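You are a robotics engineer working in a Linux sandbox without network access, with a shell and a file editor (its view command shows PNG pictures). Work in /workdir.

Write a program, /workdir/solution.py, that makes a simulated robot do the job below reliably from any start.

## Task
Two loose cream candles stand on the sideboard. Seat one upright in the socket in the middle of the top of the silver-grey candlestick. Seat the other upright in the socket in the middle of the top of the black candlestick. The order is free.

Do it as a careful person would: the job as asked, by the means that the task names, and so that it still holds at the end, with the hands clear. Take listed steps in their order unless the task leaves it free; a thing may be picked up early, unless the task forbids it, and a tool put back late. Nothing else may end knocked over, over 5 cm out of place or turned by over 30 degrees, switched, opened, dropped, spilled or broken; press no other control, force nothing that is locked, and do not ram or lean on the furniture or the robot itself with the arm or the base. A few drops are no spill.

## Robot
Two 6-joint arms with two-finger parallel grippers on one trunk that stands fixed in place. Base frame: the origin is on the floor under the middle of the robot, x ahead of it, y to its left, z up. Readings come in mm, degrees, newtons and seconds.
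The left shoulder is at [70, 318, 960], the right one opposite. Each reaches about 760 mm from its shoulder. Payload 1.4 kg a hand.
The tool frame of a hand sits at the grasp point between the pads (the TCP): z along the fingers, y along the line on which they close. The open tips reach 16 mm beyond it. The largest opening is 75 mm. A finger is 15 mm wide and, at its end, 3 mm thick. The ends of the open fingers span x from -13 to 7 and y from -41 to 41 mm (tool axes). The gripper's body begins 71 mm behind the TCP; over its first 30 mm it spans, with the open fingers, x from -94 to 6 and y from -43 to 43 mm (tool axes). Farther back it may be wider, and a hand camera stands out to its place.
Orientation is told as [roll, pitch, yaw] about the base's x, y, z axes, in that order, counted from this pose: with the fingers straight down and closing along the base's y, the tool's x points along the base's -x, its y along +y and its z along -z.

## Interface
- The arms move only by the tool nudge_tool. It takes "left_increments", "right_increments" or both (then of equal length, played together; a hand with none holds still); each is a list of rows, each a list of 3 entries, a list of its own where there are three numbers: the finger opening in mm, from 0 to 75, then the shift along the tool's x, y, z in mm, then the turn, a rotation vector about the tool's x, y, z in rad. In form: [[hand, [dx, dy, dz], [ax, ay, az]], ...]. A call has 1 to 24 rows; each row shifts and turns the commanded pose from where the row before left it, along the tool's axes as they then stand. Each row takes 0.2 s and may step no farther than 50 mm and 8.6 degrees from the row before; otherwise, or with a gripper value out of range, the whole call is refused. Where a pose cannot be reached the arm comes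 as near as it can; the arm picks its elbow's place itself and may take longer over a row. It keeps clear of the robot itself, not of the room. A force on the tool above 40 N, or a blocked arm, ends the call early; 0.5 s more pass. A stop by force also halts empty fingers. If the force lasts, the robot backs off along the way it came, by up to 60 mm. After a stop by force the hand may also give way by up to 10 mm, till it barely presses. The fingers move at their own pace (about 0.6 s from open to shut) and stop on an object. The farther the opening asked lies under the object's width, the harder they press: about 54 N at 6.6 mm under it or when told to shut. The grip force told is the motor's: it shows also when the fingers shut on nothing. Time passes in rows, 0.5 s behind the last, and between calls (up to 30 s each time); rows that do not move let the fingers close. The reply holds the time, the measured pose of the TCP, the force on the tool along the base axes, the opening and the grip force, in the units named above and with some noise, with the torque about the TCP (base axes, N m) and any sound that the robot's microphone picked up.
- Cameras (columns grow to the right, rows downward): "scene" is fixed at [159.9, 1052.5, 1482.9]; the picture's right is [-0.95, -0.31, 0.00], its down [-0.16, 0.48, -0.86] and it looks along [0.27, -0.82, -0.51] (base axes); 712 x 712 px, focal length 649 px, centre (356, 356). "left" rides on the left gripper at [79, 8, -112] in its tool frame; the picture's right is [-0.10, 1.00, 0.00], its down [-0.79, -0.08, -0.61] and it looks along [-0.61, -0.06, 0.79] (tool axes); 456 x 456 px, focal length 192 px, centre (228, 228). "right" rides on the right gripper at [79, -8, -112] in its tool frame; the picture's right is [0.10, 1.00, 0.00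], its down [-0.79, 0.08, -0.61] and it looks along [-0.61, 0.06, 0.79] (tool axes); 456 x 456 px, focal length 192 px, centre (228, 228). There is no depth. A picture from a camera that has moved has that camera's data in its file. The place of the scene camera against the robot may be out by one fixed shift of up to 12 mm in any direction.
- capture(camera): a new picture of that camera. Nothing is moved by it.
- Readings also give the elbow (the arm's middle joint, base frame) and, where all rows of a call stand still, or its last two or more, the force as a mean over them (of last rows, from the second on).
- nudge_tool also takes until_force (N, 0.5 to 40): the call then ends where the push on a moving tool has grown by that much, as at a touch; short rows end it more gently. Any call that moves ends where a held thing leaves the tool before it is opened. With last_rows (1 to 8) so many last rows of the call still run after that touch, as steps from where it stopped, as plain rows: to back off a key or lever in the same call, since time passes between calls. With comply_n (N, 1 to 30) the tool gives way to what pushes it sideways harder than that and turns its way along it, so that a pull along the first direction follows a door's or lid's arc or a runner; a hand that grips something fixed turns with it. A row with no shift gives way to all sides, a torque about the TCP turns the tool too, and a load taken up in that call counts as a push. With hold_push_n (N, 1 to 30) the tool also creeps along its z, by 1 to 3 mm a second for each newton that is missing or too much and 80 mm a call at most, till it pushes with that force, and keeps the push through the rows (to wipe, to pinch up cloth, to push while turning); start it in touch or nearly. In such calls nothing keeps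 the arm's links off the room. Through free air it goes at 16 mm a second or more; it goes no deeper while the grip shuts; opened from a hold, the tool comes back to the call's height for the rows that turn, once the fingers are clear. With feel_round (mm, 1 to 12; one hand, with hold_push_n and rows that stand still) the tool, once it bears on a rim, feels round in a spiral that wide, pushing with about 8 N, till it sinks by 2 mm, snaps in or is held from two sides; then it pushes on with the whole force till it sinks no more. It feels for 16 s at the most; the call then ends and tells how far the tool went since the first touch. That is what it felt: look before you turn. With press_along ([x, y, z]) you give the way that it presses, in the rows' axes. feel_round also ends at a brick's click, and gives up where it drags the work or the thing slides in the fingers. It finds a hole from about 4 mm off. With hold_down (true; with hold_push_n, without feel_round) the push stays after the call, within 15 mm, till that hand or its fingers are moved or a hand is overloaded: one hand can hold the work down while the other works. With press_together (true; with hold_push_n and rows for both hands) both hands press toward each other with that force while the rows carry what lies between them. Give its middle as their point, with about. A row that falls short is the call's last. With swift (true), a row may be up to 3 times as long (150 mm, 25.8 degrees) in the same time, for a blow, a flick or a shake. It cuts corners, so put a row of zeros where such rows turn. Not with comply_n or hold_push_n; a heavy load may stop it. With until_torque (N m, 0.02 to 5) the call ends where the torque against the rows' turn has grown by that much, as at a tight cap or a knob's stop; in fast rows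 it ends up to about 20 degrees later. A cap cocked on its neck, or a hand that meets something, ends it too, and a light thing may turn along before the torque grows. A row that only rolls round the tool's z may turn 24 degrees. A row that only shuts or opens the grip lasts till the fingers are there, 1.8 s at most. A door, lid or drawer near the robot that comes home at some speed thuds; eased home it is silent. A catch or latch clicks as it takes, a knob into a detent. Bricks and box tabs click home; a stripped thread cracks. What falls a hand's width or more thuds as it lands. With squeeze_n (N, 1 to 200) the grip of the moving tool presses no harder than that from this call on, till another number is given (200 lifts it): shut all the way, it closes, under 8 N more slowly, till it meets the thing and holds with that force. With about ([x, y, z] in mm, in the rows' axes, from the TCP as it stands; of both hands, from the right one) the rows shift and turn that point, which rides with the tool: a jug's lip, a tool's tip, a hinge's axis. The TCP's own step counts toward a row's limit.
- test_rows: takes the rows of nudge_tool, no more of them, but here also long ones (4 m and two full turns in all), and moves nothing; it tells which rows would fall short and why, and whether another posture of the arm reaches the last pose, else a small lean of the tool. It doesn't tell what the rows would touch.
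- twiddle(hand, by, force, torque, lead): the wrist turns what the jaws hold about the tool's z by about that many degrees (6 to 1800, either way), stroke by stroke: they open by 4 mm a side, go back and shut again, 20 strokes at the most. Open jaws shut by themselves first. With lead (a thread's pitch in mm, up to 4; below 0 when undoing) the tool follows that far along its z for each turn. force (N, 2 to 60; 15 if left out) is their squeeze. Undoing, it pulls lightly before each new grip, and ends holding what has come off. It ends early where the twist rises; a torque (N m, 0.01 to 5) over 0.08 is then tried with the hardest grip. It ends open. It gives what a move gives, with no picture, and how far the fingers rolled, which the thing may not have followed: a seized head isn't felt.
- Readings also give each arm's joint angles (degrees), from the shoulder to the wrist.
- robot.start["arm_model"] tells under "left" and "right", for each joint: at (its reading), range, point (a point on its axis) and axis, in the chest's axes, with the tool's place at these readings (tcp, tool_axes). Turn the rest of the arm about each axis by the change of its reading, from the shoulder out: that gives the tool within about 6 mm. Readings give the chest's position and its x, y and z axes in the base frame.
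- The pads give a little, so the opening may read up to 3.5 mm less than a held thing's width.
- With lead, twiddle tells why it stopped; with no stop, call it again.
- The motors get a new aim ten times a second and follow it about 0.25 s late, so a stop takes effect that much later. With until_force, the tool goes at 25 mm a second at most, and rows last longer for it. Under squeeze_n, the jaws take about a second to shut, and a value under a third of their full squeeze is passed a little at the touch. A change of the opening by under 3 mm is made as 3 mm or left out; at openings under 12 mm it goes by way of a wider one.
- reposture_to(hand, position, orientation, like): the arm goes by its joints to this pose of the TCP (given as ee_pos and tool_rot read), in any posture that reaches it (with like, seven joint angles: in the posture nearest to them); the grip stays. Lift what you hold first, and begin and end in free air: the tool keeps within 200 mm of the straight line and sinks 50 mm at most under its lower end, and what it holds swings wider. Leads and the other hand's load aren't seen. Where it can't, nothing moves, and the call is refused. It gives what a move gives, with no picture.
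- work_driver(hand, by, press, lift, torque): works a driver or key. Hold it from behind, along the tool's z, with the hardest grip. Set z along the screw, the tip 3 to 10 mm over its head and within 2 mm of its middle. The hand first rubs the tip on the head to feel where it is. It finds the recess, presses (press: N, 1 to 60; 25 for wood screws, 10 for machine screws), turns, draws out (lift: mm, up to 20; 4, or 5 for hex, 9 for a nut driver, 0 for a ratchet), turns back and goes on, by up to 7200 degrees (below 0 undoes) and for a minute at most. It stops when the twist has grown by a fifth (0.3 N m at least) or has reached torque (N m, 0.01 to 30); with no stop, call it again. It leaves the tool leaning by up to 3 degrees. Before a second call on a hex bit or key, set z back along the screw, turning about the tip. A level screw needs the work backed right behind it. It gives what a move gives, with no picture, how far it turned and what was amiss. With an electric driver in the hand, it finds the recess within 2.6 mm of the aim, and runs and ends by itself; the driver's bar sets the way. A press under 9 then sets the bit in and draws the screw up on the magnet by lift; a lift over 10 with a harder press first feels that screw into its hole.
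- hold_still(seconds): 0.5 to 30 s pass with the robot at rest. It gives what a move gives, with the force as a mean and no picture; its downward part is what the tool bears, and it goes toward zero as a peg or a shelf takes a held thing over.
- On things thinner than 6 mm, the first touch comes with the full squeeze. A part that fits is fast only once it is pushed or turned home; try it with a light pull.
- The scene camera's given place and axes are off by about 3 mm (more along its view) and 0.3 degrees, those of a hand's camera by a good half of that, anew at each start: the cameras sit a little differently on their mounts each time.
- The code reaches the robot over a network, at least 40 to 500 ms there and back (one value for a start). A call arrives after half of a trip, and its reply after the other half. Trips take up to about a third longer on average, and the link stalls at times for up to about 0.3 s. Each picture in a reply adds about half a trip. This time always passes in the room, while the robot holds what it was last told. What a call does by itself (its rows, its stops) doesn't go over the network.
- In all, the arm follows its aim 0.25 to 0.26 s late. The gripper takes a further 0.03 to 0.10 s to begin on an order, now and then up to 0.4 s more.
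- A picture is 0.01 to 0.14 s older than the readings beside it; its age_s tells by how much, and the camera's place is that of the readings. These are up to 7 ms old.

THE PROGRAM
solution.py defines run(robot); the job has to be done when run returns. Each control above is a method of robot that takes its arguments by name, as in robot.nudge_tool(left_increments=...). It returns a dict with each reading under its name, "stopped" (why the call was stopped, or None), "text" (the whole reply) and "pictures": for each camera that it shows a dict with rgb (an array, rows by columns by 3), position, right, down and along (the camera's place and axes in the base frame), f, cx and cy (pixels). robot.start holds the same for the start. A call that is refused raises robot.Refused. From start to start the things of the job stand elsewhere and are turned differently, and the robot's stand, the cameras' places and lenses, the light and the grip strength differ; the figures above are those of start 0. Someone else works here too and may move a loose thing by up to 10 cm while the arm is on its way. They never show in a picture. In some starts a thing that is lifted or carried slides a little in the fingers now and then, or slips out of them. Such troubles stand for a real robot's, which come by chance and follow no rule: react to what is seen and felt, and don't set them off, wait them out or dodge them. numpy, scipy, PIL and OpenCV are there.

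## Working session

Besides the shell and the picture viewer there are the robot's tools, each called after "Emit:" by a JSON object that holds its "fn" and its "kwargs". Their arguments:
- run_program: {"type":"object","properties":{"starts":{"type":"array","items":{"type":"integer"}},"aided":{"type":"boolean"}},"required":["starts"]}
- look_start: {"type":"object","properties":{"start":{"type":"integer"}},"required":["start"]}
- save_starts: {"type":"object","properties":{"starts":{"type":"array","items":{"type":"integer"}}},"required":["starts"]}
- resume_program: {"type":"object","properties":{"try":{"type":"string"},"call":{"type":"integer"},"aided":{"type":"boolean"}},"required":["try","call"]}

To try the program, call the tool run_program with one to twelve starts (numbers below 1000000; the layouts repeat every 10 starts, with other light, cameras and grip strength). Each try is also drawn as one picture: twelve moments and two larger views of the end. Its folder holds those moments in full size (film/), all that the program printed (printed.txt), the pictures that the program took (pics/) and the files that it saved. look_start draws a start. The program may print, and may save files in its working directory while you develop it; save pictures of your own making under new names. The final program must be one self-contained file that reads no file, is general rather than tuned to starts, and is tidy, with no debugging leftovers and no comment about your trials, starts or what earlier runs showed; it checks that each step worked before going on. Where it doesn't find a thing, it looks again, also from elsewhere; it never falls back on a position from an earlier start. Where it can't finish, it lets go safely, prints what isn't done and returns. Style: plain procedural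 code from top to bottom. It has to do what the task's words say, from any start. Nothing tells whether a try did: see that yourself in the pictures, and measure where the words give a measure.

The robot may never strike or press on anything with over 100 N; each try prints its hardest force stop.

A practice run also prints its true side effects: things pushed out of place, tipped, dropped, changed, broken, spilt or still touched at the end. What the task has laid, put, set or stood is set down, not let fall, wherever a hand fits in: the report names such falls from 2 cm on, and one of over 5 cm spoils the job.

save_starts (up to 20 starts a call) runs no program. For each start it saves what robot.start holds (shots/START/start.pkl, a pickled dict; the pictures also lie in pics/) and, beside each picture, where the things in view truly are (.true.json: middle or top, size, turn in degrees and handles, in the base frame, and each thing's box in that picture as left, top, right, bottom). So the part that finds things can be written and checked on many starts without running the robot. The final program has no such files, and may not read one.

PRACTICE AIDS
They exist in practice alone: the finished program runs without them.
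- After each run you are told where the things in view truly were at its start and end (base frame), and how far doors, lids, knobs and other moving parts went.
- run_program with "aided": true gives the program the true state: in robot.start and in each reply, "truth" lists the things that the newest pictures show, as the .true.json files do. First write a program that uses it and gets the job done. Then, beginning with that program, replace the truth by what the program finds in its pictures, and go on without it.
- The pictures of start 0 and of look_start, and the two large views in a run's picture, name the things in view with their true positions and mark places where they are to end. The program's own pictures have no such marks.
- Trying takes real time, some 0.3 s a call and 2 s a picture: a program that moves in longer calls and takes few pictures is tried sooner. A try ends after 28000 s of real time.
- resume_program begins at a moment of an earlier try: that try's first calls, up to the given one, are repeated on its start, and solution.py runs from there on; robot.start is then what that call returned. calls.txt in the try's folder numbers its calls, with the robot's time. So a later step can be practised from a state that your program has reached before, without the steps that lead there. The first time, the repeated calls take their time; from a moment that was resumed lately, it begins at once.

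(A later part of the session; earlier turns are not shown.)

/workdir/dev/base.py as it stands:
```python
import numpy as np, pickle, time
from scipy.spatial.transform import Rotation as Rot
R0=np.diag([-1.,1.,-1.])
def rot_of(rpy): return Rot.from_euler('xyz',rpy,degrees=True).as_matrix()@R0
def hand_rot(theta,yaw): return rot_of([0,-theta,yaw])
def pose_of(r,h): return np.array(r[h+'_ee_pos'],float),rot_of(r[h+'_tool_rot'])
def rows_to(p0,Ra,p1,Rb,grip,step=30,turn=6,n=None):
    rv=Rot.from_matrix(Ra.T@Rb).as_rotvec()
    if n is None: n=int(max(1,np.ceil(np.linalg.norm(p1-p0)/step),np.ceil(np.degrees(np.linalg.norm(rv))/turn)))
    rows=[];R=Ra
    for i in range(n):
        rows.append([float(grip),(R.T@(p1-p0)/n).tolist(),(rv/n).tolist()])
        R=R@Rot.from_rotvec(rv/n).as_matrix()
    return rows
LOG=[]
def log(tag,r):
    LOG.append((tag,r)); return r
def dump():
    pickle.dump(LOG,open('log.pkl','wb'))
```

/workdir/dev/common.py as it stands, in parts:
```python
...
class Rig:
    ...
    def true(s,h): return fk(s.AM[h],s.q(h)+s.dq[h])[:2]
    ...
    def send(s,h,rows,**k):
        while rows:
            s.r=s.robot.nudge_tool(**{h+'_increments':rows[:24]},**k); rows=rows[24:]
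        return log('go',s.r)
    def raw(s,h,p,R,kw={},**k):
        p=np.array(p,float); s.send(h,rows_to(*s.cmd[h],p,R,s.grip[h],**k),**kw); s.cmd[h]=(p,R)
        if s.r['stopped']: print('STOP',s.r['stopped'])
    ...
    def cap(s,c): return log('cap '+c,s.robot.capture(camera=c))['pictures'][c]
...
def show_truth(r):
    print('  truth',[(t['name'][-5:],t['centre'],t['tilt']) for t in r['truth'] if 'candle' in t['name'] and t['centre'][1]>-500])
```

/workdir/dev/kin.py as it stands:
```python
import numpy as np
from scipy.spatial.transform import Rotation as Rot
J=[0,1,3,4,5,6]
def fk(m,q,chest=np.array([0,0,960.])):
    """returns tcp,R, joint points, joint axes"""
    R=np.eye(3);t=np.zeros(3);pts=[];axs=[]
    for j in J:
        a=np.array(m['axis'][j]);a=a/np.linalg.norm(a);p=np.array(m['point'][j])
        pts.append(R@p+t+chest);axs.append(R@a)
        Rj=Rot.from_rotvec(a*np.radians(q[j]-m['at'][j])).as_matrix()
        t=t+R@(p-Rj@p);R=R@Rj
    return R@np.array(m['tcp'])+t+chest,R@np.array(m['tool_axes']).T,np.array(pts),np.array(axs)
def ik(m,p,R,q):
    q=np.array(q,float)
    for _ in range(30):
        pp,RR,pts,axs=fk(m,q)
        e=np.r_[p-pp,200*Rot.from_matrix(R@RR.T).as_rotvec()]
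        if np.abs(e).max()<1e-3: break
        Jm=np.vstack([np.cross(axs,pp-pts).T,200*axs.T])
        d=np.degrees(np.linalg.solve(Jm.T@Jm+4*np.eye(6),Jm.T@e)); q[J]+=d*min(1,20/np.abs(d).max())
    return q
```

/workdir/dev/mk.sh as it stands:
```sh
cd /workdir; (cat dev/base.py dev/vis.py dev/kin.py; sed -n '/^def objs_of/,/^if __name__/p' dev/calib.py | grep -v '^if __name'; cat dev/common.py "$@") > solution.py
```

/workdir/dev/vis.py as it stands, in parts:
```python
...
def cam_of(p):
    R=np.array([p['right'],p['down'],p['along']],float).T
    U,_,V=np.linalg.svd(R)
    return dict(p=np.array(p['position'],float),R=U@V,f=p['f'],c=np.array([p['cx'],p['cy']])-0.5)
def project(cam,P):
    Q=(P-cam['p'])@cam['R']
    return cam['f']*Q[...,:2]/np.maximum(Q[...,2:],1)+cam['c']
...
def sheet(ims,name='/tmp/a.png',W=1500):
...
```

```bash
cd /workdir; cat runs/004*/printed.txt | sed 's/  */ /g' | head -45
```

```text
arr 6.1 cmd [0. 0. 0.] pos [-2.9 0.6 -3.2] qc [0. 0. 0. 0. 0. 0.] qm [-0.09 -0.42 0.86 0.06 0. 0.35] [-7.0, -0.2, -5.4]
hold 7.7 cmd [0. 0. 0.] pos [-2.5 0.8 -2.9] qc [0. 0. 0. 0. 0. 0.] qm [-0.12 -0.32 0.68 0.14 -0.03 0.33] [-3.6, -1.4, -2.8]
hold 9.3 cmd [0. 0. 0.] pos [-2.5 0.9 -2.8] qc [0. 0. 0. 0. 0. 0.] qm [-0.14 -0.31 0.65 0.16 -0.04 0.32] [-3.2, -0.6, -3.1]
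hold 11.0 cmd [0. 0. 0.] pos [-2.4 0.9 -2.7] qc [0. 0. 0. 0. 0. 0.] qm [-0.14 -0.29 0.59 0.19 -0.04 0.32] [-3.5, -0.5, -3.6]
zero 11.8 cmd [0. 0. 0.] pos [-2.4 1. -2.7] qc [0. 0. 0. 0. 0. 0.] qm [-0.16 -0.37 0.76 0.01 -0.06 0.31] [-3.0, -0.2, -1.1]
zero 12.6 cmd [0. 0. 0.] pos [-2.2 1.1 -2.6] qc [0. 0. 0. 0. 0. 0.] qm [-0.18 -0.32 0.68 0.04 -0.07 0.3 ] [-3.4, -0.7, -2.1]
zero 13.4 cmd [0. 0. 0.] pos [-2.2 1.1 -2.6] qc [0. 0. 0. 0. 0. 0.] qm [-0.18 -0.32 0.68 0.04 -0.07 0.3 ] [-3.0, -0.8, -1.0]
step 14.3 cmd [ 0. 0. -1.] pos [-2.2 1. -2.5] qc [-0. -0.06 0.31 -0.24 -0. -0. ] qm [-0.16 -0.32 0.65 0.06 -0.06 0.31] [-1.7, -0.7, -0.9]
step 15.1 cmd [ 0. 0. -2.] pos [-1.7 1. -2. ] qc [-0. -0.13 0.61 -0.48 -0. -0. ] qm [-0.17 -0.26 0.54 0.02 -0.06 0.31] [-1.6, -0.8, -0.3]
step 16.0 cmd [ 0. 0. -3.] pos [-1.5 1. -1.9] qc [-0. -0.19 0.91 -0.72 -0. -0. ] qm [-0.17 -0.3 0.63 -0.13 -0.06 0.31] [-0.7, -0.2, 0.1]
step 16.8 cmd [ 0. 0. -4.] pos [-1. 0.8 -1.6] qc [-0. -0.25 1.21 -0.96 -0. -0. ] qm [-0.14 -0.34 0.74 -0.41 -0.04 0.32] [0.2, -1.3, 1.8]
step 17.6 cmd [ 0. 0. -5.] pos [-0.6 0.8 -1.3] qc [-0. -0.31 1.51 -1.2 -0. -0. ] qm [-0.14 -0.32 0.72 -0.5 -0.04 0.32] [-0.1, 0.2, 2.8]
step 18.5 cmd [ 0. 0. -6.] pos [-0.2 0.5 -3.7] qc [-0. -0.37 1.81 -1.44 -0. -0. ] qm [-0.1 -0.29 1.18 -0.9 -0.01 0.35] [3.2, -0.1, 4.3]
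step 19.3 cmd [ 0. 0. -7.] pos [-0.2 0.6 -4.3] qc [-0. -0.43 2.11 -1.68 -0. -0. ] qm [-0.11 -0.32 1.36 -1.04 -0.02 0.34] [1.2, -0.5, 3.1]
step 20.1 cmd [ 0. 0. -8.] pos [-0.4 0.3 -7. ] qc [-0. -0.49 2.41 -1.92 -0. -0. ] qm [-0.06 -0.35 1.89 -1.34 0.02 0.37] [3.1, -0.4, 2.3]
step 21.0 cmd [ 0. 0. -9.] pos [ 0.1 0.5 -7.7] qc [-0. -0.54 2.7 -2.16 -0. -0. ] qm [-0.1 -0.37 2.14 -1.67 -0.01 0.34] [2.3, -1.6, 2.4]
step 21.8 cmd [ 0. 0. -10.] pos [ -0.2 0. -10.1] qc [-0. -0.6 2.99 -2.4 -0. -0. ] qm [-0.05 -0.4 2.59 -1.9 -0.05 0.32] [2.1, -0.3, 2.5]
hold 23.4 cmd [ 0. 0. -10.] pos [ -0.2 0. -10.1] qc [-0. -0.6 2.99 -2.4 -0. -0. ] qm [-0.05 -0.4 2.59 -1.9 -0.05 0.32] [1.8, -0.9, 1.7]
step 24.3 cmd [ 0. 0. -9.] pos [ -0.1 0.3 -10.2] qc [-0. -0.54 2.7 -2.16 -0. -0. ] qm [-0.07 -0.38 2.6 -1.92 0.02 0.37] [-0.3, 0.1, 0.9]
step 25.1 cmd [ 0. 0. -8.] pos [ -0.1 0.5 -10.1] qc [-0. -0.49 2.41 -1.92 -0. -0. ] qm [-0.1 -0.38 2.58 -1.9 -0.01 0.35] [-1.8, 0.0, -1.3]
step 25.9 cmd [ 0. 0. -7.] pos [ 0.1 0.2 -8.4] qc [-0. -0.43 2.11 -1.68 -0. -0. ] qm [-0.05 -0.32 2.19 -1.66 0.03 0.37] [-3.2, 0.6, -2.9]
step 26.8 cmd [ 0. 0. -6.] pos [ 0.4 -0.2 -6.9] qc [-0. -0.37 1.81 -1.44 -0. -0. ] qm [-0.02 -0.33 1.98 -1.65 -0.02 0.33] [-3.5, 0.8, -3.5]
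step 27.6 cmd [ 0. 0. -5.] pos [ 0.2 0. -6.6] qc [-0. -0.31 1.51 -1.2 -0. -0. ] qm [-0.05 -0.36 1.95 -1.59 -0.05 0.32] [-3.4, -0.6, -3.4]
step 28.4 cmd [ 0. 0. -4.] pos [ 0.2 0.1 -5.1] qc [-0. -0.25 1.21 -0.96 -0. -0. ] qm [-0.07 -0.28 1.5 -1.23 -0.06 0.31] [-3.5, 0.0, -3.4]
step 29.3 cmd [ 0. 0. -3.] pos [-0.1 -0.2 -4.6] qc [-0. -0.19 0.91 -0.72 -0. -0. ] qm [-0.01 -0.39 1.58 -1.29 -0.02 0.34] [-3.7, 0.0, -3.0]
step 30.1 cmd [ 0. 0. -2.] pos [ 0.1 0.2 -2.6] qc [-0. -0.13 0.61 -0.48 -0. -0. ] qm [-0.08 -0.32 1.1 -0.98 -0.08 0.3 ] [-2.4, -0.7, -3.9]
step 31.0 cmd [ 0. 0. -1.] pos [-0.3 0.4 -1.1] qc [-0. -0.06 0.31 -0.24 -0. -0. ] qm [-0.08 -0.32 0.74 -0.63 0.01 0.36] [-2.6, 0.0, -3.5]
step 31.8 cmd [0. 0. 0.] pos [-0.1 0.4 0.6] qc [0. 0. 0. 0. 0. 0.] qm [-0.08 -0.25 0.34 -0.39 0.01 0.35] [-3.7, -0.8, -3.3]
hold 33.4 cmd [0. 0. 0.] pos [0. 0.4 0.7] qc [0. 0. 0. 0. 0. 0.] qm [-0.08 -0.22 0.29 -0.37 0.01 0.35] [-3.5, -1.1, -2.6]
step 34.3 cmd [0. 0.5 0. ] pos [0. 0.4 0.8] qc [-0.08 -0.01 0.01 -0. -0.07 -0.05] qm [-0.08 -0.22 0.26 -0.34 0.01 0.35] [-3.3, -0.4, -2.7]
step 35.1 cmd [0. 1. 0.] pos [-0.4 0.5 0.5] qc [-0.17 -0.01 0.01 -0. -0.14 -0.1 ] qm [-0.09 -0.24 0.28 -0.24 -0. 0.35] [-3.2, 0.4, -3.4]
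step 35.9 cmd [0. 1.5 0. ] pos [-0.5 1.1 0.4] qc [-0.25 -0.02 0.02 -0. -0.21 -0.14] qm [-0.19 -0.28 0.34 -0.27 -0.09 0.29] [-1.8, -0.9, -1.3]
step 36.8 cmd [0. 2. 0.] pos [-0.4 1.2 0.5] qc [-0.33 -0.03 0.03 -0. -0.27 -0.19] qm [-0.21 -0.25 0.29 -0.25 -0.1 0.28] [-1.9, -1.3, -2.2]
step 37.6 cmd [0. 2.5 0. ] pos [-0.4 1.2 0.5] qc [-0.42 -0.03 0.04 -0. -0.34 -0.24] qm [-0.21 -0.25 0.29 -0.25 -0.1 0.28] [-2.6, 0.2, -1.6]
step 38.4 cmd [0. 3. 0.] pos [-0.3 2.3 0.3] qc [-0.5 -0.04 0.04 -0. -0.41 -0.29] qm [-0.4 -0.25 0.34 -0.29 -0.25 0.17] [-2.3, -0.6, -1.9]
step 39.3 cmd [0. 3.5 0. ] pos [-0.3 2.3 0.4] qc [-0.59 -0.05 0.05 -0. -0.48 -0.34] qm [-0.4 -0.25 0.31 -0.27 -0.25 0.17] [-2.9, -0.2, -1.4]
step 40.1 cmd [0. 4. 0.] pos [-0.3 3.5 0.7] qc [-0.67 -0.05 0.06 0. -0.55 -0.38] qm [-0.65 -0.24 0.24 -0.19 -0.56 0.03] [-1.0, -0.5, -2.2]
hold 41.7 cmd [0. 4. 0.] pos [-0.3 3.5 0.8] qc [-0.67 -0.05 0.06 0. -0.55 -0.38] qm [-0.65 -0.23 0.21 -0.17 -0.56 0.03] [-2.1, -1.4, -1.7]
step 42.6 cmd [0. 3.5 0. ] pos [-0.3 3.6 0.8] qc [-0.59 -0.05 0.05 -0. -0.48 -0.34] qm [-0.63 -0.24 0.21 -0.17 -0.46 0.1 ] [-0.6, -1.3, -0.5]
step 43.4 cmd [0. 3. 0.] pos [-0.3 3.4 0.8] qc [-0.5 -0.04 0.04 -0. -0.41 -0.29] qm [-0.63 -0.23 0.21 -0.17 -0.54 0.04] [-1.0, -0.9, -1.5]
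step 44.2 cmd [0. 2.5 0. ] pos [-0.3 2.8 0.7] qc [-0.42 -0.03 0.04 -0. -0.34 -0.24] qm [-0.48 -0.23 0.23 -0.2 -0.32 0.13] [-0.7, 0.2, -1.2]
step 45.1 cmd [0. 2. 0.] pos [-0.3 2.3 0.7] qc [-0.33 -0.03 0.03 -0. -0.27 -0.19] qm [-0.43 -0.23 0.22 -0.19 -0.36 0.1 ] [-0.6, -0.4, -0.5]
step 45.9 cmd [0. 1.5 0. ] pos [-0.4 1.7 0.6] qc [-0.25 -0.02 0.02 -0. -0.21 -0.14] qm [-0.33 -0.25 0.27 -0.22 -0.28 0.16] [-1.2, 0.6, -0.6]
step 46.8 cmd [0. 1. 0.] pos [-0.4 1.7 0.6] qc [-0.17 -0.01 0.01 -0. -0.14 -0.1 ] qm [-0.33 -0.25 0.27 -0.22 -0.28 0.16] [-0.8, 0.4, -0.8]
step 47.6 cmd [0. 0.5 0. ] pos [-0.4 1.7 0.6] qc [-0.08 -0.01 0.01 -0. -0.07 -0.05] qm [-0.33 -0.25 0.27 -0.22 -0.28 0.16] [-1.0, 0.4, -1.5]
```

```bash
cd /workdir; cat > dev/e4.py <<'EOF'
def run(robot):
    g=Rig(robot,STATE)
    for h in('left','right'):
        g.raw(h,*g.cmd[h],n=6,kw=dict(squeeze_n=45)); print(g.r[h+'_width'],g.r[h+'_grasp_force'])
        p,R=g.true(h); print(p)
        r=g.send(h,[[0,[0,0,0],[0,0,0]]]*10,hold_push_n=8,feel_round=5,press_along=(R.T@[0,0,-1]).tolist())
        print([l for l in r['text'].split('\n') if not l.startswith(('left_','right_','chest'))],r['stopped'],g.true(h)[0],r[h+'_contact_force'])
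        g.cap(h); g.cap('scene'); show_truth(LOG[-1][1])
    dump()
EOF
cat > dev/state.py <<'EOF'
import pickle,sys,numpy as np
L=pickle.load(open(sys.argv[1]+'/log.pkl','rb')); s=[r for t,r in L if t=='state'][int(sys.argv[2])]
np.set_printoptions(precision=12)
print('from numpy import array\nSTATE='+repr(s))
EOF
python3 dev/state.py runs/003_start6 -1 > dev/st.py; sh dev/mk.sh dev/st.py dev/e4.py; tail -2 runs/003_start6/calls.txt
```

```text
87 90.0 s capture
88 90.2 s capture
```

Emit:
{"fn": "resume_program", "kwargs": {"try": "003_start6", "call": 88, "aided": true}}

```text
start 6: the program ran to its end; ended at 135 s after 8 calls; force stops 0; side effects: candle is still touched; candle is still touched; picture: runs/005_start6/film.png
truly, at the start (base frame, mm): candle middle [420.0, 189.0, 917.0], turned 64.0 degrees; candlestick middle [512.0, 270.0, 948.0], turned -47.0 degrees; candle middle [484.0, 52.0, 917.0], turned 137.0 degrees; candlestick middle [519.0, -62.0, 973.0], turned 138.0 degrees; potted orchid middle [561.0, -363.0, 1053.0], turned -90.0 degrees; sideboard top drawer middle [513.0, -250.0, 651.0], slid to 0.0 (shut 0.0, open 300.0)
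truly, at the end (base frame, mm): candle middle [519.0, 269.0, 1054.0], turned 77.0 degrees; candlestick middle [513.0, 270.0, 948.0], turned -47.0 degrees; candle middle [539.0, -55.0, 1104.0], turned 124.0 degrees; candlestick middle [531.0, -58.0, 977.0], turned 138.0 degrees; potted orchid middle [561.0, -363.0, 1053.0], turned -90.0 degrees; round ornament middle [550.0, 700.0, 965.0], turned -90.0 degrees
truly, parts that move: sideboard top drawer slides from 0 (shut) to 300 (open) mm: 0 at the start, 0 to 0 on the way, 0 at the end
18.6 41.4
[ 511.29145579  270.31677519 1077.59467411]
['clock: 111.5', "left joints allow a turn about the tool's z of: [120.0, -120.0]", 'the left tool went since the first touch: [-5.7, -4.2, -0.7]'] None [ 515.10717226  266.09302821 1068.22342667] [-0.4, -1.0, 10.4]
  truth [('andle', [519.0, 270.0, 1054.0], 15), ('stick', [513.0, 270.0, 948.0], 0), ('andle', [519.0, -64.0, 1113.0], 1), ('stick', [519.0, -62.0, 973.0], 0)]
18.9 41.8
[ 519.16410656  -61.5748809  1130.11441906]
['clock: 134.8', "right joints allow a turn about the tool's z of: [120.0, -110.0]", 'the right tool went since the first touch: [0.2, 3.0, -1.0]'] None [ 533.51615746  -51.52474515 1118.74167873] [-2.7, -2.2, 6.2]
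  truth [('andle', [519.0, 269.0, 1054.0], 15), ('stick', [513.0, 270.0, 948.0], 0), ('andle', [539.0, -55.0, 1104.0], 15), ('stick', [531.0, -58.0, 977.0], 7)]
```

```bash
cd /workdir; cat > dev/e5.py <<'EOF'
def run(robot):
    log('start',robot.start); g=Rig(robot)
    for h,s in(('left',1),('right',-1)):
        p=g.cmd[h][0].copy(); p[2]=1030; p[0]=min(p[0],280); g.raw(h,p,g.cmd[h][1])
    for h,s in(('left',1),('right',-1)):
        for p,th,yw in(([290,s*290,1140],48,-s*15),([300,s*170,1140],48,-s*30),([320,s*200,1120],52,0),([300,s*260,1130],50,-s*50)):
            g.raw(h,p,hand_rot(th,yw)); g.cap(h)
    dump()
EOF
sh dev/mk.sh dev/e5.py
```

```text
(no output)
```

Emit:
{"fn": "run_program", "kwargs": {"starts": [20,21,22,23,24,25,27,28,29,30,35,37], "aided": true}}

```text
start 20: the program ran to its end; ended at 21 s after 18 calls; force stops 0; side effects: none; picture: runs/006_start20/film.png
truly, at the start (base frame, mm): candle middle [441.0, 383.0, 917.0], turned -172.0 degrees; candlestick middle [561.0, 437.0, 948.0], turned -1.0 degrees; candle middle [559.0, 186.0, 917.0], turned -32.0 degrees; candlestick middle [452.0, 77.0, 973.0], turned 82.0 degrees; potted orchid middle [561.0, -270.0, 1053.0], turned -90.0 degrees; sideboard top drawer middle [513.0, -250.0, 651.0], slid to 0.0 (shut 0.0, open 300.0); round ornament middle [550.0, 700.0, 965.0], turned -90.0 degrees
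truly, at the end (base frame, mm): candle middle [441.0, 383.0, 917.0], turned -172.0 degrees; candlestick middle [561.0, 437.0, 948.0], turned -1.0 degrees; candle middle [559.0, 186.0, 917.0], turned -32.0 degrees; candlestick middle [452.0, 77.0, 973.0], turned 82.0 degrees; potted orchid middle [561.0, -270.0, 1053.0], turned -90.0 degrees
truly, parts that move: sideboard top drawer slides from 0 (shut) to 300 (open) mm: 0 at the start, 0 to 0 on the way, 0 at the end

start 21: the program ran to its end; ended at 21 s after 18 calls; force stops 0; side effects: orchid was pushed out of place; picture: runs/006_start21/film.png
truly, at the start (base frame, mm): candle middle [500.0, 86.0, 917.0], turned -108.0 degrees; candlestick middle [399.0, 141.0, 948.0], turned 63.0 degrees; candle middle [405.0, 18.0, 917.0], turned 63.0 degrees; candlestick middle [566.0, -164.0, 973.0], turned -140.0 degrees; potted orchid middle [462.0, -426.0, 1053.0], turned -90.0 degrees; sideboard top drawer middle [513.0, -250.0, 651.0], slid to 0.0 (shut 0.0, open 300.0); candlestick middle [520.0, -650.0, 938.0], turned -90.0 degrees; candle middle [520.0, -650.0, 1017.0], turned -90.0 degrees
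truly, at the end (base frame, mm): candle middle [500.0, 86.0, 917.0], turned -108.0 degrees; candlestick middle [399.0, 141.0, 948.0], turned 63.0 degrees; candle middle [405.0, 18.0, 917.0], turned 63.0 degrees; candlestick middle [566.0, -164.0, 973.0], turned -140.0 degrees; potted orchid middle [619.0, -484.0, 942.0], turned -110.0 degrees
truly, parts that move: sideboard top drawer slides from 0 (shut) to 300 (open) mm: 0 at the start, 0 to 0 on the way, 0 at the end

start 22: the program ran to its end; ended at 21 s after 18 calls; force stops 0; side effects: none; picture: runs/006_start22/film.png
truly, at the start (base frame, mm): candle middle [443.0, 335.0, 917.0], turned 113.0 degrees; candlestick middle [552.0, 185.0, 948.0], turned -166.0 degrees; candle middle [458.0, 177.0, 917.0], turned -99.0 degrees; candlestick middle [455.0, 79.0, 973.0], turned 100.0 degrees; potted orchid middle [561.0, -295.0, 1053.0], turned -90.0 degrees; sideboard top drawer middle [513.0, -200.0, 651.0], slid to 0.0 (shut 0.0, open 300.0); round ornament middle [550.0, 750.0, 965.0], turned -90.0 degrees; candlestick middle [520.0, -600.0, 938.0], turned -90.0 degrees
truly, at the end (base frame, mm): candle middle [443.0, 335.0, 917.0], turned 113.0 degrees; candlestick middle [552.0, 185.0, 948.0], turned -166.0 degrees; candle middle [458.0, 177.0, 917.0], turned -99.0 degrees; candlestick middle [455.0, 79.0, 973.0], turned 100.0 degrees; potted orchid middle [561.0, -295.0, 1053.0], turned -90.0 degrees
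truly, parts that move: sideboard top drawer slides from 0 (shut) to 300 (open) mm: 0 at the start, 0 to 0 on the way, 0 at the end

start 23: the program ran to its end; ended at 21 s after 18 calls; force stops 0; side effects: none; picture: runs/006_start23/film.png
truly, at the start (base frame, mm): candle middle [425.0, 211.0, 917.0], turned 6.0 degrees; candlestick middle [498.0, 293.0, 948.0], turned 96.0 degrees; candle middle [391.0, -33.0, 917.0], turned -146.0 degrees; candlestick middle [490.0, -46.0, 973.0], turned 139.0 degrees; potted orchid middle [463.0, -426.0, 1053.0], turned -90.0 degrees; sideboard top drawer middle [513.0, -250.0, 651.0], slid to 0.0 (shut 0.0, open 300.0); candlestick middle [520.0, -650.0, 938.0], turned -90.0 degrees; candle middle [520.0, -650.0, 1017.0], turned -90.0 degrees
truly, at the end (base frame, mm): candle middle [425.0, 211.0, 917.0], turned 6.0 degrees; candlestick middle [498.0, 293.0, 948.0], turned 96.0 degrees; candle middle [391.0, -33.0, 917.0], turned -146.0 degrees; candlestick middle [490.0, -46.0, 973.0], turned 139.0 degrees; potted orchid middle [444.0, -421.0, 1053.0], turned -92.0 degrees
truly, parts that move: sideboard top drawer slides from 0 (shut) to 300 (open) mm: 0 at the start, 0 to 0 on the way, 0 at the end

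start 24: the program ran to its end; ended at 22 s after 18 calls; force stops 0; side effects: none; picture: runs/006_start24/film.png
truly, at the start (base frame, mm): candle middle [448.0, 78.0, 917.0], turned -63.0 degrees; candlestick middle [468.0, 217.0, 948.0], turned 30.0 degrees; candle middle [442.0, 133.0, 917.0], turned -33.0 degrees; candlestick middle [437.0, -78.0, 973.0], turned 116.0 degrees; potted orchid middle [561.0, -348.0, 1053.0], turned -90.0 degrees; sideboard top drawer middle [513.0, -300.0, 651.0], slid to 0.0 (shut 0.0, open 300.0); round ornament middle [550.0, 650.0, 965.0], turned -90.0 degrees
truly, at the end (base frame, mm): candle middle [448.0, 78.0, 917.0], turned -63.0 degrees; candlestick middle [468.0, 217.0, 948.0], turned 30.0 degrees; candle middle [442.0, 133.0, 917.0], turned -33.0 degrees; candlestick middle [437.0, -78.0, 973.0], turned 116.0 degrees; potted orchid middle [561.0, -348.0, 1053.0], turned -90.0 degrees
truly, parts that move: sideboard top drawer slides from 0 (shut) to 300 (open) mm: 0 at the start, 0 to 0 on the way, 0 at the end

start 25: the program ran to its end; ended at 23 s after 18 calls; force stops 0; side effects: none; picture: runs/006_start25/film.png
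truly, at the start (base frame, mm): candle middle [414.0, 108.0, 917.0], turned -14.0 degrees; candlestick middle [617.0, 29.0, 948.0], turned 177.0 degrees; candle middle [355.0, -163.0, 917.0], turned 145.0 degrees; candlestick middle [536.0, -126.0, 973.0], turned -124.0 degrees; potted orchid middle [511.0, -514.0, 1053.0], turned -90.0 degrees; candle middle [470.0, -700.0, 1017.0], turned -90.0 degrees; candlestick middle [470.0, -700.0, 938.0], turned -90.0 degrees; round ornament middle [500.0, 650.0, 965.0], turned -90.0 degrees
truly, at the end (base frame, mm): candle middle [414.0, 108.0, 917.0], turned -14.0 degrees; candlestick middle [617.0, 29.0, 948.0], turned 177.0 degrees; candle middle [355.0, -163.0, 917.0], turned 145.0 degrees; candlestick middle [536.0, -126.0, 973.0], turned -124.0 degrees; potted orchid middle [511.0, -514.0, 1053.0], turned -90.0 degrees

start 27: the program ran to its end; ended at 29 s after 18 calls; force stops 0; side effects: none; picture: runs/006_start27/film.png
truly, at the start (base frame, mm): candle middle [619.0, 291.0, 917.0], turned -53.0 degrees; candlestick middle [664.0, 382.0, 948.0], turned -39.0 degrees; candle middle [549.0, 28.0, 917.0], turned 89.0 degrees; candlestick middle [635.0, -39.0, 973.0], turned -72.0 degrees; potted orchid middle [611.0, -333.0, 1053.0], turned -90.0 degrees; sideboard top drawer middle [563.0, -300.0, 651.0], slid to 0.0 (shut 0.0, open 300.0)
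truly, at the end (base frame, mm): candle middle [619.0, 291.0, 917.0], turned -53.0 degrees; candlestick middle [664.0, 382.0, 948.0], turned -39.0 degrees; candle middle [549.0, 28.0, 917.0], turned 89.0 degrees; candlestick middle [635.0, -39.0, 973.0], turned -72.0 degrees; potted orchid middle [611.0, -333.0, 1053.0], turned -90.0 degrees
truly, parts that move: sideboard top drawer slides from 0 (shut) to 300 (open) mm: 0 at the start, 0 to 0 on the way, 0 at the end

start 28: the program ran to its end; ended at 20 s after 18 calls; force stops 0; side effects: none; picture: runs/006_start28/film.png
truly, at the start (base frame, mm): candle middle [360.0, 42.0, 917.0], turned 174.0 degrees; candlestick middle [706.0, 200.0, 948.0], turned 62.0 degrees; candle middle [453.0, -223.0, 917.0], turned 27.0 degrees; candlestick middle [535.0, -106.0, 973.0], turned 95.0 degrees; potted orchid middle [561.0, -468.0, 1053.0], turned -90.0 degrees; sideboard top drawer middle [513.0, -250.0, 651.0], slid to 0.0 (shut 0.0, open 300.0)
truly, at the end (base frame, mm): candle middle [360.0, 42.0, 917.0], turned 174.0 degrees; candlestick middle [706.0, 200.0, 948.0], turned 62.0 degrees; candle middle [453.0, -223.0, 917.0], turned 27.0 degrees; candlestick middle [535.0, -106.0, 973.0], turned 95.0 degrees; potted orchid middle [561.0, -468.0, 1053.0], turned -90.0 degrees
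truly, parts that move: sideboard top drawer slides from 0 (shut) to 300 (open) mm: 0 at the start, 0 to 0 on the way, 0 at the end

start 29: the program ran to its end; ended at 21 s after 18 calls; force stops 0; side effects: none; picture: runs/006_start29/film.png
truly, at the start (base frame, mm): candle middle [504.0, 58.0, 917.0], turned 168.0 degrees; candlestick middle [533.0, 288.0, 948.0], turned -42.0 degrees; candle middle [464.0, -31.0, 917.0], turned -161.0 degrees; candlestick middle [545.0, -40.0, 973.0], turned 45.0 degrees; potted orchid middle [513.0, -426.0, 1053.0], turned -90.0 degrees; sideboard top drawer middle [513.0, -250.0, 651.0], slid to 0.0 (shut 0.0, open 300.0); candlestick middle [520.0, -650.0, 938.0], turned -90.0 degrees; candle middle [520.0, -650.0, 1017.0], turned -90.0 degrees
truly, at the end (base frame, mm): candle middle [504.0, 58.0, 917.0], turned 168.0 degrees; candlestick middle [533.0, 288.0, 948.0], turned -42.0 degrees; candle middle [464.0, -31.0, 917.0], turned -161.0 degrees; candlestick middle [545.0, -40.0, 973.0], turned 45.0 degrees; potted orchid middle [513.0, -426.0, 1053.0], turned -90.0 degrees
truly, parts that move: sideboard top drawer slides from 0 (shut) to 300 (open) mm: 0 at the start, 0 to 0 on the way, 0 at the end

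start 30: the program ran to its end; ended at 21 s after 18 calls; force stops 0; side effects: none; picture: runs/006_start30/film.png
truly, at the start (base frame, mm): candle middle [441.0, 383.0, 917.0], turned -172.0 degrees; candlestick middle [561.0, 437.0, 948.0], turned -1.0 degrees; candle middle [559.0, 186.0, 917.0], turned -32.0 degrees; candlestick middle [452.0, 77.0, 973.0], turned 82.0 degrees; potted orchid middle [561.0, -270.0, 1053.0], turned -90.0 degrees; sideboard top drawer middle [513.0, -250.0, 651.0], slid to 0.0 (shut 0.0, open 300.0); round ornament middle [550.0, 700.0, 965.0], turned -90.0 degrees; candlestick middle [520.0, -650.0, 938.0], turned -90.0 degrees; candle middle [520.0, -650.0, 1017.0], turned -90.0 degrees
truly, at the end (base frame, mm): candle middle [441.0, 383.0, 917.0], turned -172.0 degrees; candlestick middle [561.0, 437.0, 948.0], turned -1.0 degrees; candle middle [559.0, 186.0, 917.0], turned -32.0 degrees; candlestick middle [452.0, 77.0, 973.0], turned 82.0 degrees; potted orchid middle [561.0, -270.0, 1053.0], turned -90.0 degrees
truly, parts that move: sideboard top drawer slides from 0 (shut) to 300 (open) mm: 0 at the start, 0 to 0 on the way, 0 at the end

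start 35: the program ran to its end; ended at 19 s after 18 calls; force stops 0; side effects: none; picture: runs/006_start35/film.png
truly, at the start (base frame, mm): candle middle [414.0, 108.0, 917.0], turned -14.0 degrees; candlestick middle [617.0, 29.0, 948.0], turned 177.0 degrees; candle middle [355.0, -163.0, 917.0], turned 145.0 degrees; candlestick middle [536.0, -126.0, 973.0], turned -124.0 degrees; potted orchid middle [511.0, -514.0, 1053.0], turned -90.0 degrees; candle middle [470.0, -700.0, 1017.0], turned -90.0 degrees; candlestick middle [470.0, -700.0, 938.0], turned -90.0 degrees; round ornament middle [500.0, 650.0, 965.0], turned -90.0 degrees
truly, at the end (base frame, mm): candle middle [414.0, 108.0, 917.0], turned -14.0 degrees; candlestick middle [617.0, 29.0, 948.0], turned 177.0 degrees; candle middle [355.0, -163.0, 917.0], turned 145.0 degrees; candlestick middle [536.0, -126.0, 973.0], turned -124.0 degrees; potted orchid middle [511.0, -514.0, 1053.0], turned -90.0 degrees

start 37: the program ran to its end; ended at 22 s after 18 calls; force stops 0; side effects: none; picture: runs/006_start37/film.png
truly, at the start (base frame, mm): candle middle [619.0, 291.0, 917.0], turned -53.0 degrees; candlestick middle [664.0, 382.0, 948.0], turned -39.0 degrees; candle middle [549.0, 28.0, 917.0], turned 89.0 degrees; candlestick middle [635.0, -39.0, 973.0], turned -72.0 degrees; potted orchid middle [611.0, -333.0, 1053.0], turned -90.0 degrees; sideboard top drawer middle [563.0, -300.0, 651.0], slid to 0.0 (shut 0.0, open 300.0)
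truly, at the end (base frame, mm): candle middle [619.0, 291.0, 917.0], turned -53.0 degrees; candlestick middle [664.0, 382.0, 948.0], turned -39.0 degrees; candle middle [549.0, 28.0, 917.0], turned 89.0 degrees; candlestick middle [635.0, -39.0, 973.0], turned -72.0 degrees; potted orchid middle [611.0, -333.0, 1053.0], turned -90.0 degrees
truly, parts that move: sideboard top drawer slides from 0 (shut) to 300 (open) mm: 0 at the start, 0 to 0 on the way, 0 at the end
```

View /workdir/runs/006_start21/film.png

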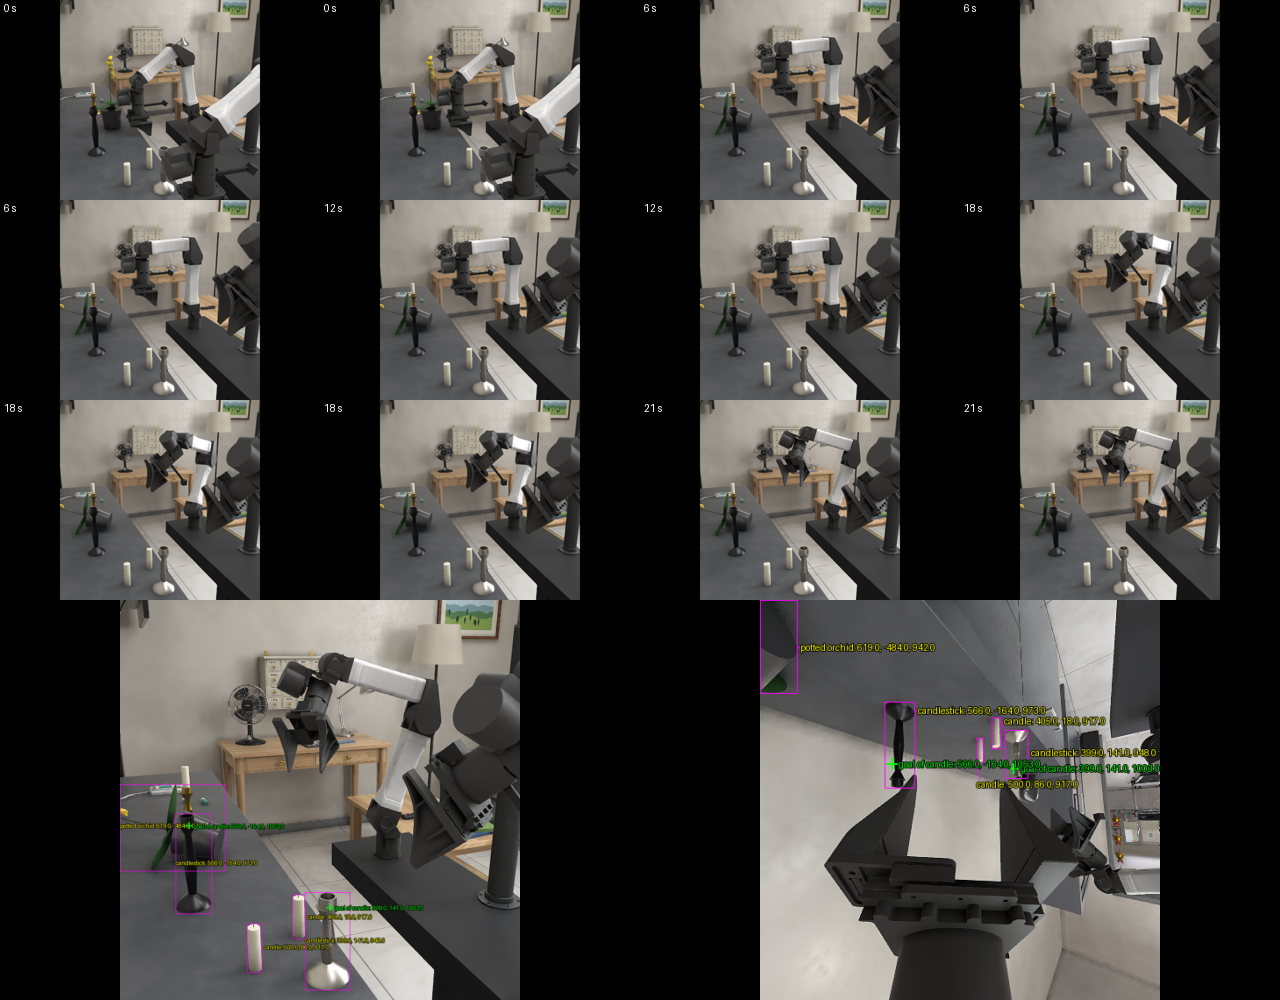

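```bash
cd /workdir; cat > dev/hand2.py <<'EOF'
import sys; sys.path.insert(0,'dev')
from vis import *
from base import pose_of
import pickle
np.set_printoptions(suppress=True,linewidth=200)
L=pickle.load(open('runs/003_start6/log.pkl','rb')); V=[]
for t,r in L:
    if t=='go': last=r
    if t in('cap left','cap right'): V.append((t[4:],r['pictures'][t[4:]],last))
ims=[]
for i in(0,4,14):
    h,pic,r=V[i]; p,R=pose_of(r,h); cam=cam_of(pic); w=r[h+'_width']/2
    print(h,R.T@(cam['p']-p),(R.T@cam['R']).T.round(4).tolist(),pic['f'])
    im=cv2.resize((255*(pic['rgb']/255.)**.6).astype(np.uint8),None,fx=1.5,fy=1.5)
    for s in(1,-1):
        F=np.array([(7,w,16),(-7,w,16),(7,w+3,16),(-7,w+3,16),(9,w,-52),(9,w+23,-50),(9,w+23,-58),(-88,w,-50),(-88,w+23,-50),(9,w-40,-58)])*[1,s,1]
        q=project(cam,p+F@R.T)*1.5
        cv2.polylines(im,[cv2.convexHull(q[:-1].astype(np.int32))],True,(255,0,0))
    B=np.array([(x,y,z) for x in(-94,9) for y in(-43,43) for z in(-52,-100)])
    cv2.polylines(im,[cv2.convexHull((project(cam,p+B@R.T)*1.5).astype(np.int32))],True,(0,255,0))
    ims.append(im[::-1,::-1][60:440,60:620])
sheet(ims,W=1700)
EOF
python3 dev/hand2.py; python3 -c "
import pickle
for s in range(8):
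    d=pickle.load(open(f'shots/{s}/start.pkl','rb')); print([d['pictures'][h]['f'] for h in('left','right')],d['pictures']['left']['rgb'].shape)"
```

```text
left [  78.60250654    7.32454001 -112.37996743] [[-0.097, 0.9953, 0.0015], [-0.7886, -0.0759, -0.6102], [-0.6072, -0.0604, 0.7923]] 191.9
right [  78.80170897   -8.19819694 -112.77486524] [[0.0971, 0.9953, -0.0007], [-0.7885, 0.0765, -0.6103], [-0.6073, 0.0598, 0.7922]] 191.9
left [  78.48446457    7.97844863 -112.22790731] [[-0.0958, 0.9954, -0.0018], [-0.7871, -0.0768, -0.612], [-0.6093, -0.0572, 0.7909]] 191.9
[191.9, 191.9] (456, 456, 3)
[191.9, 191.9] (456, 456, 3)
[191.9, 191.9] (456, 456, 3)
[191.9, 191.9] (456, 456, 3)
[191.9, 191.9] (456, 456, 3)
[191.9, 191.9] (456, 456, 3)
[191.9, 191.9] (456, 456, 3)
[191.9, 191.9] (456, 456, 3)
```

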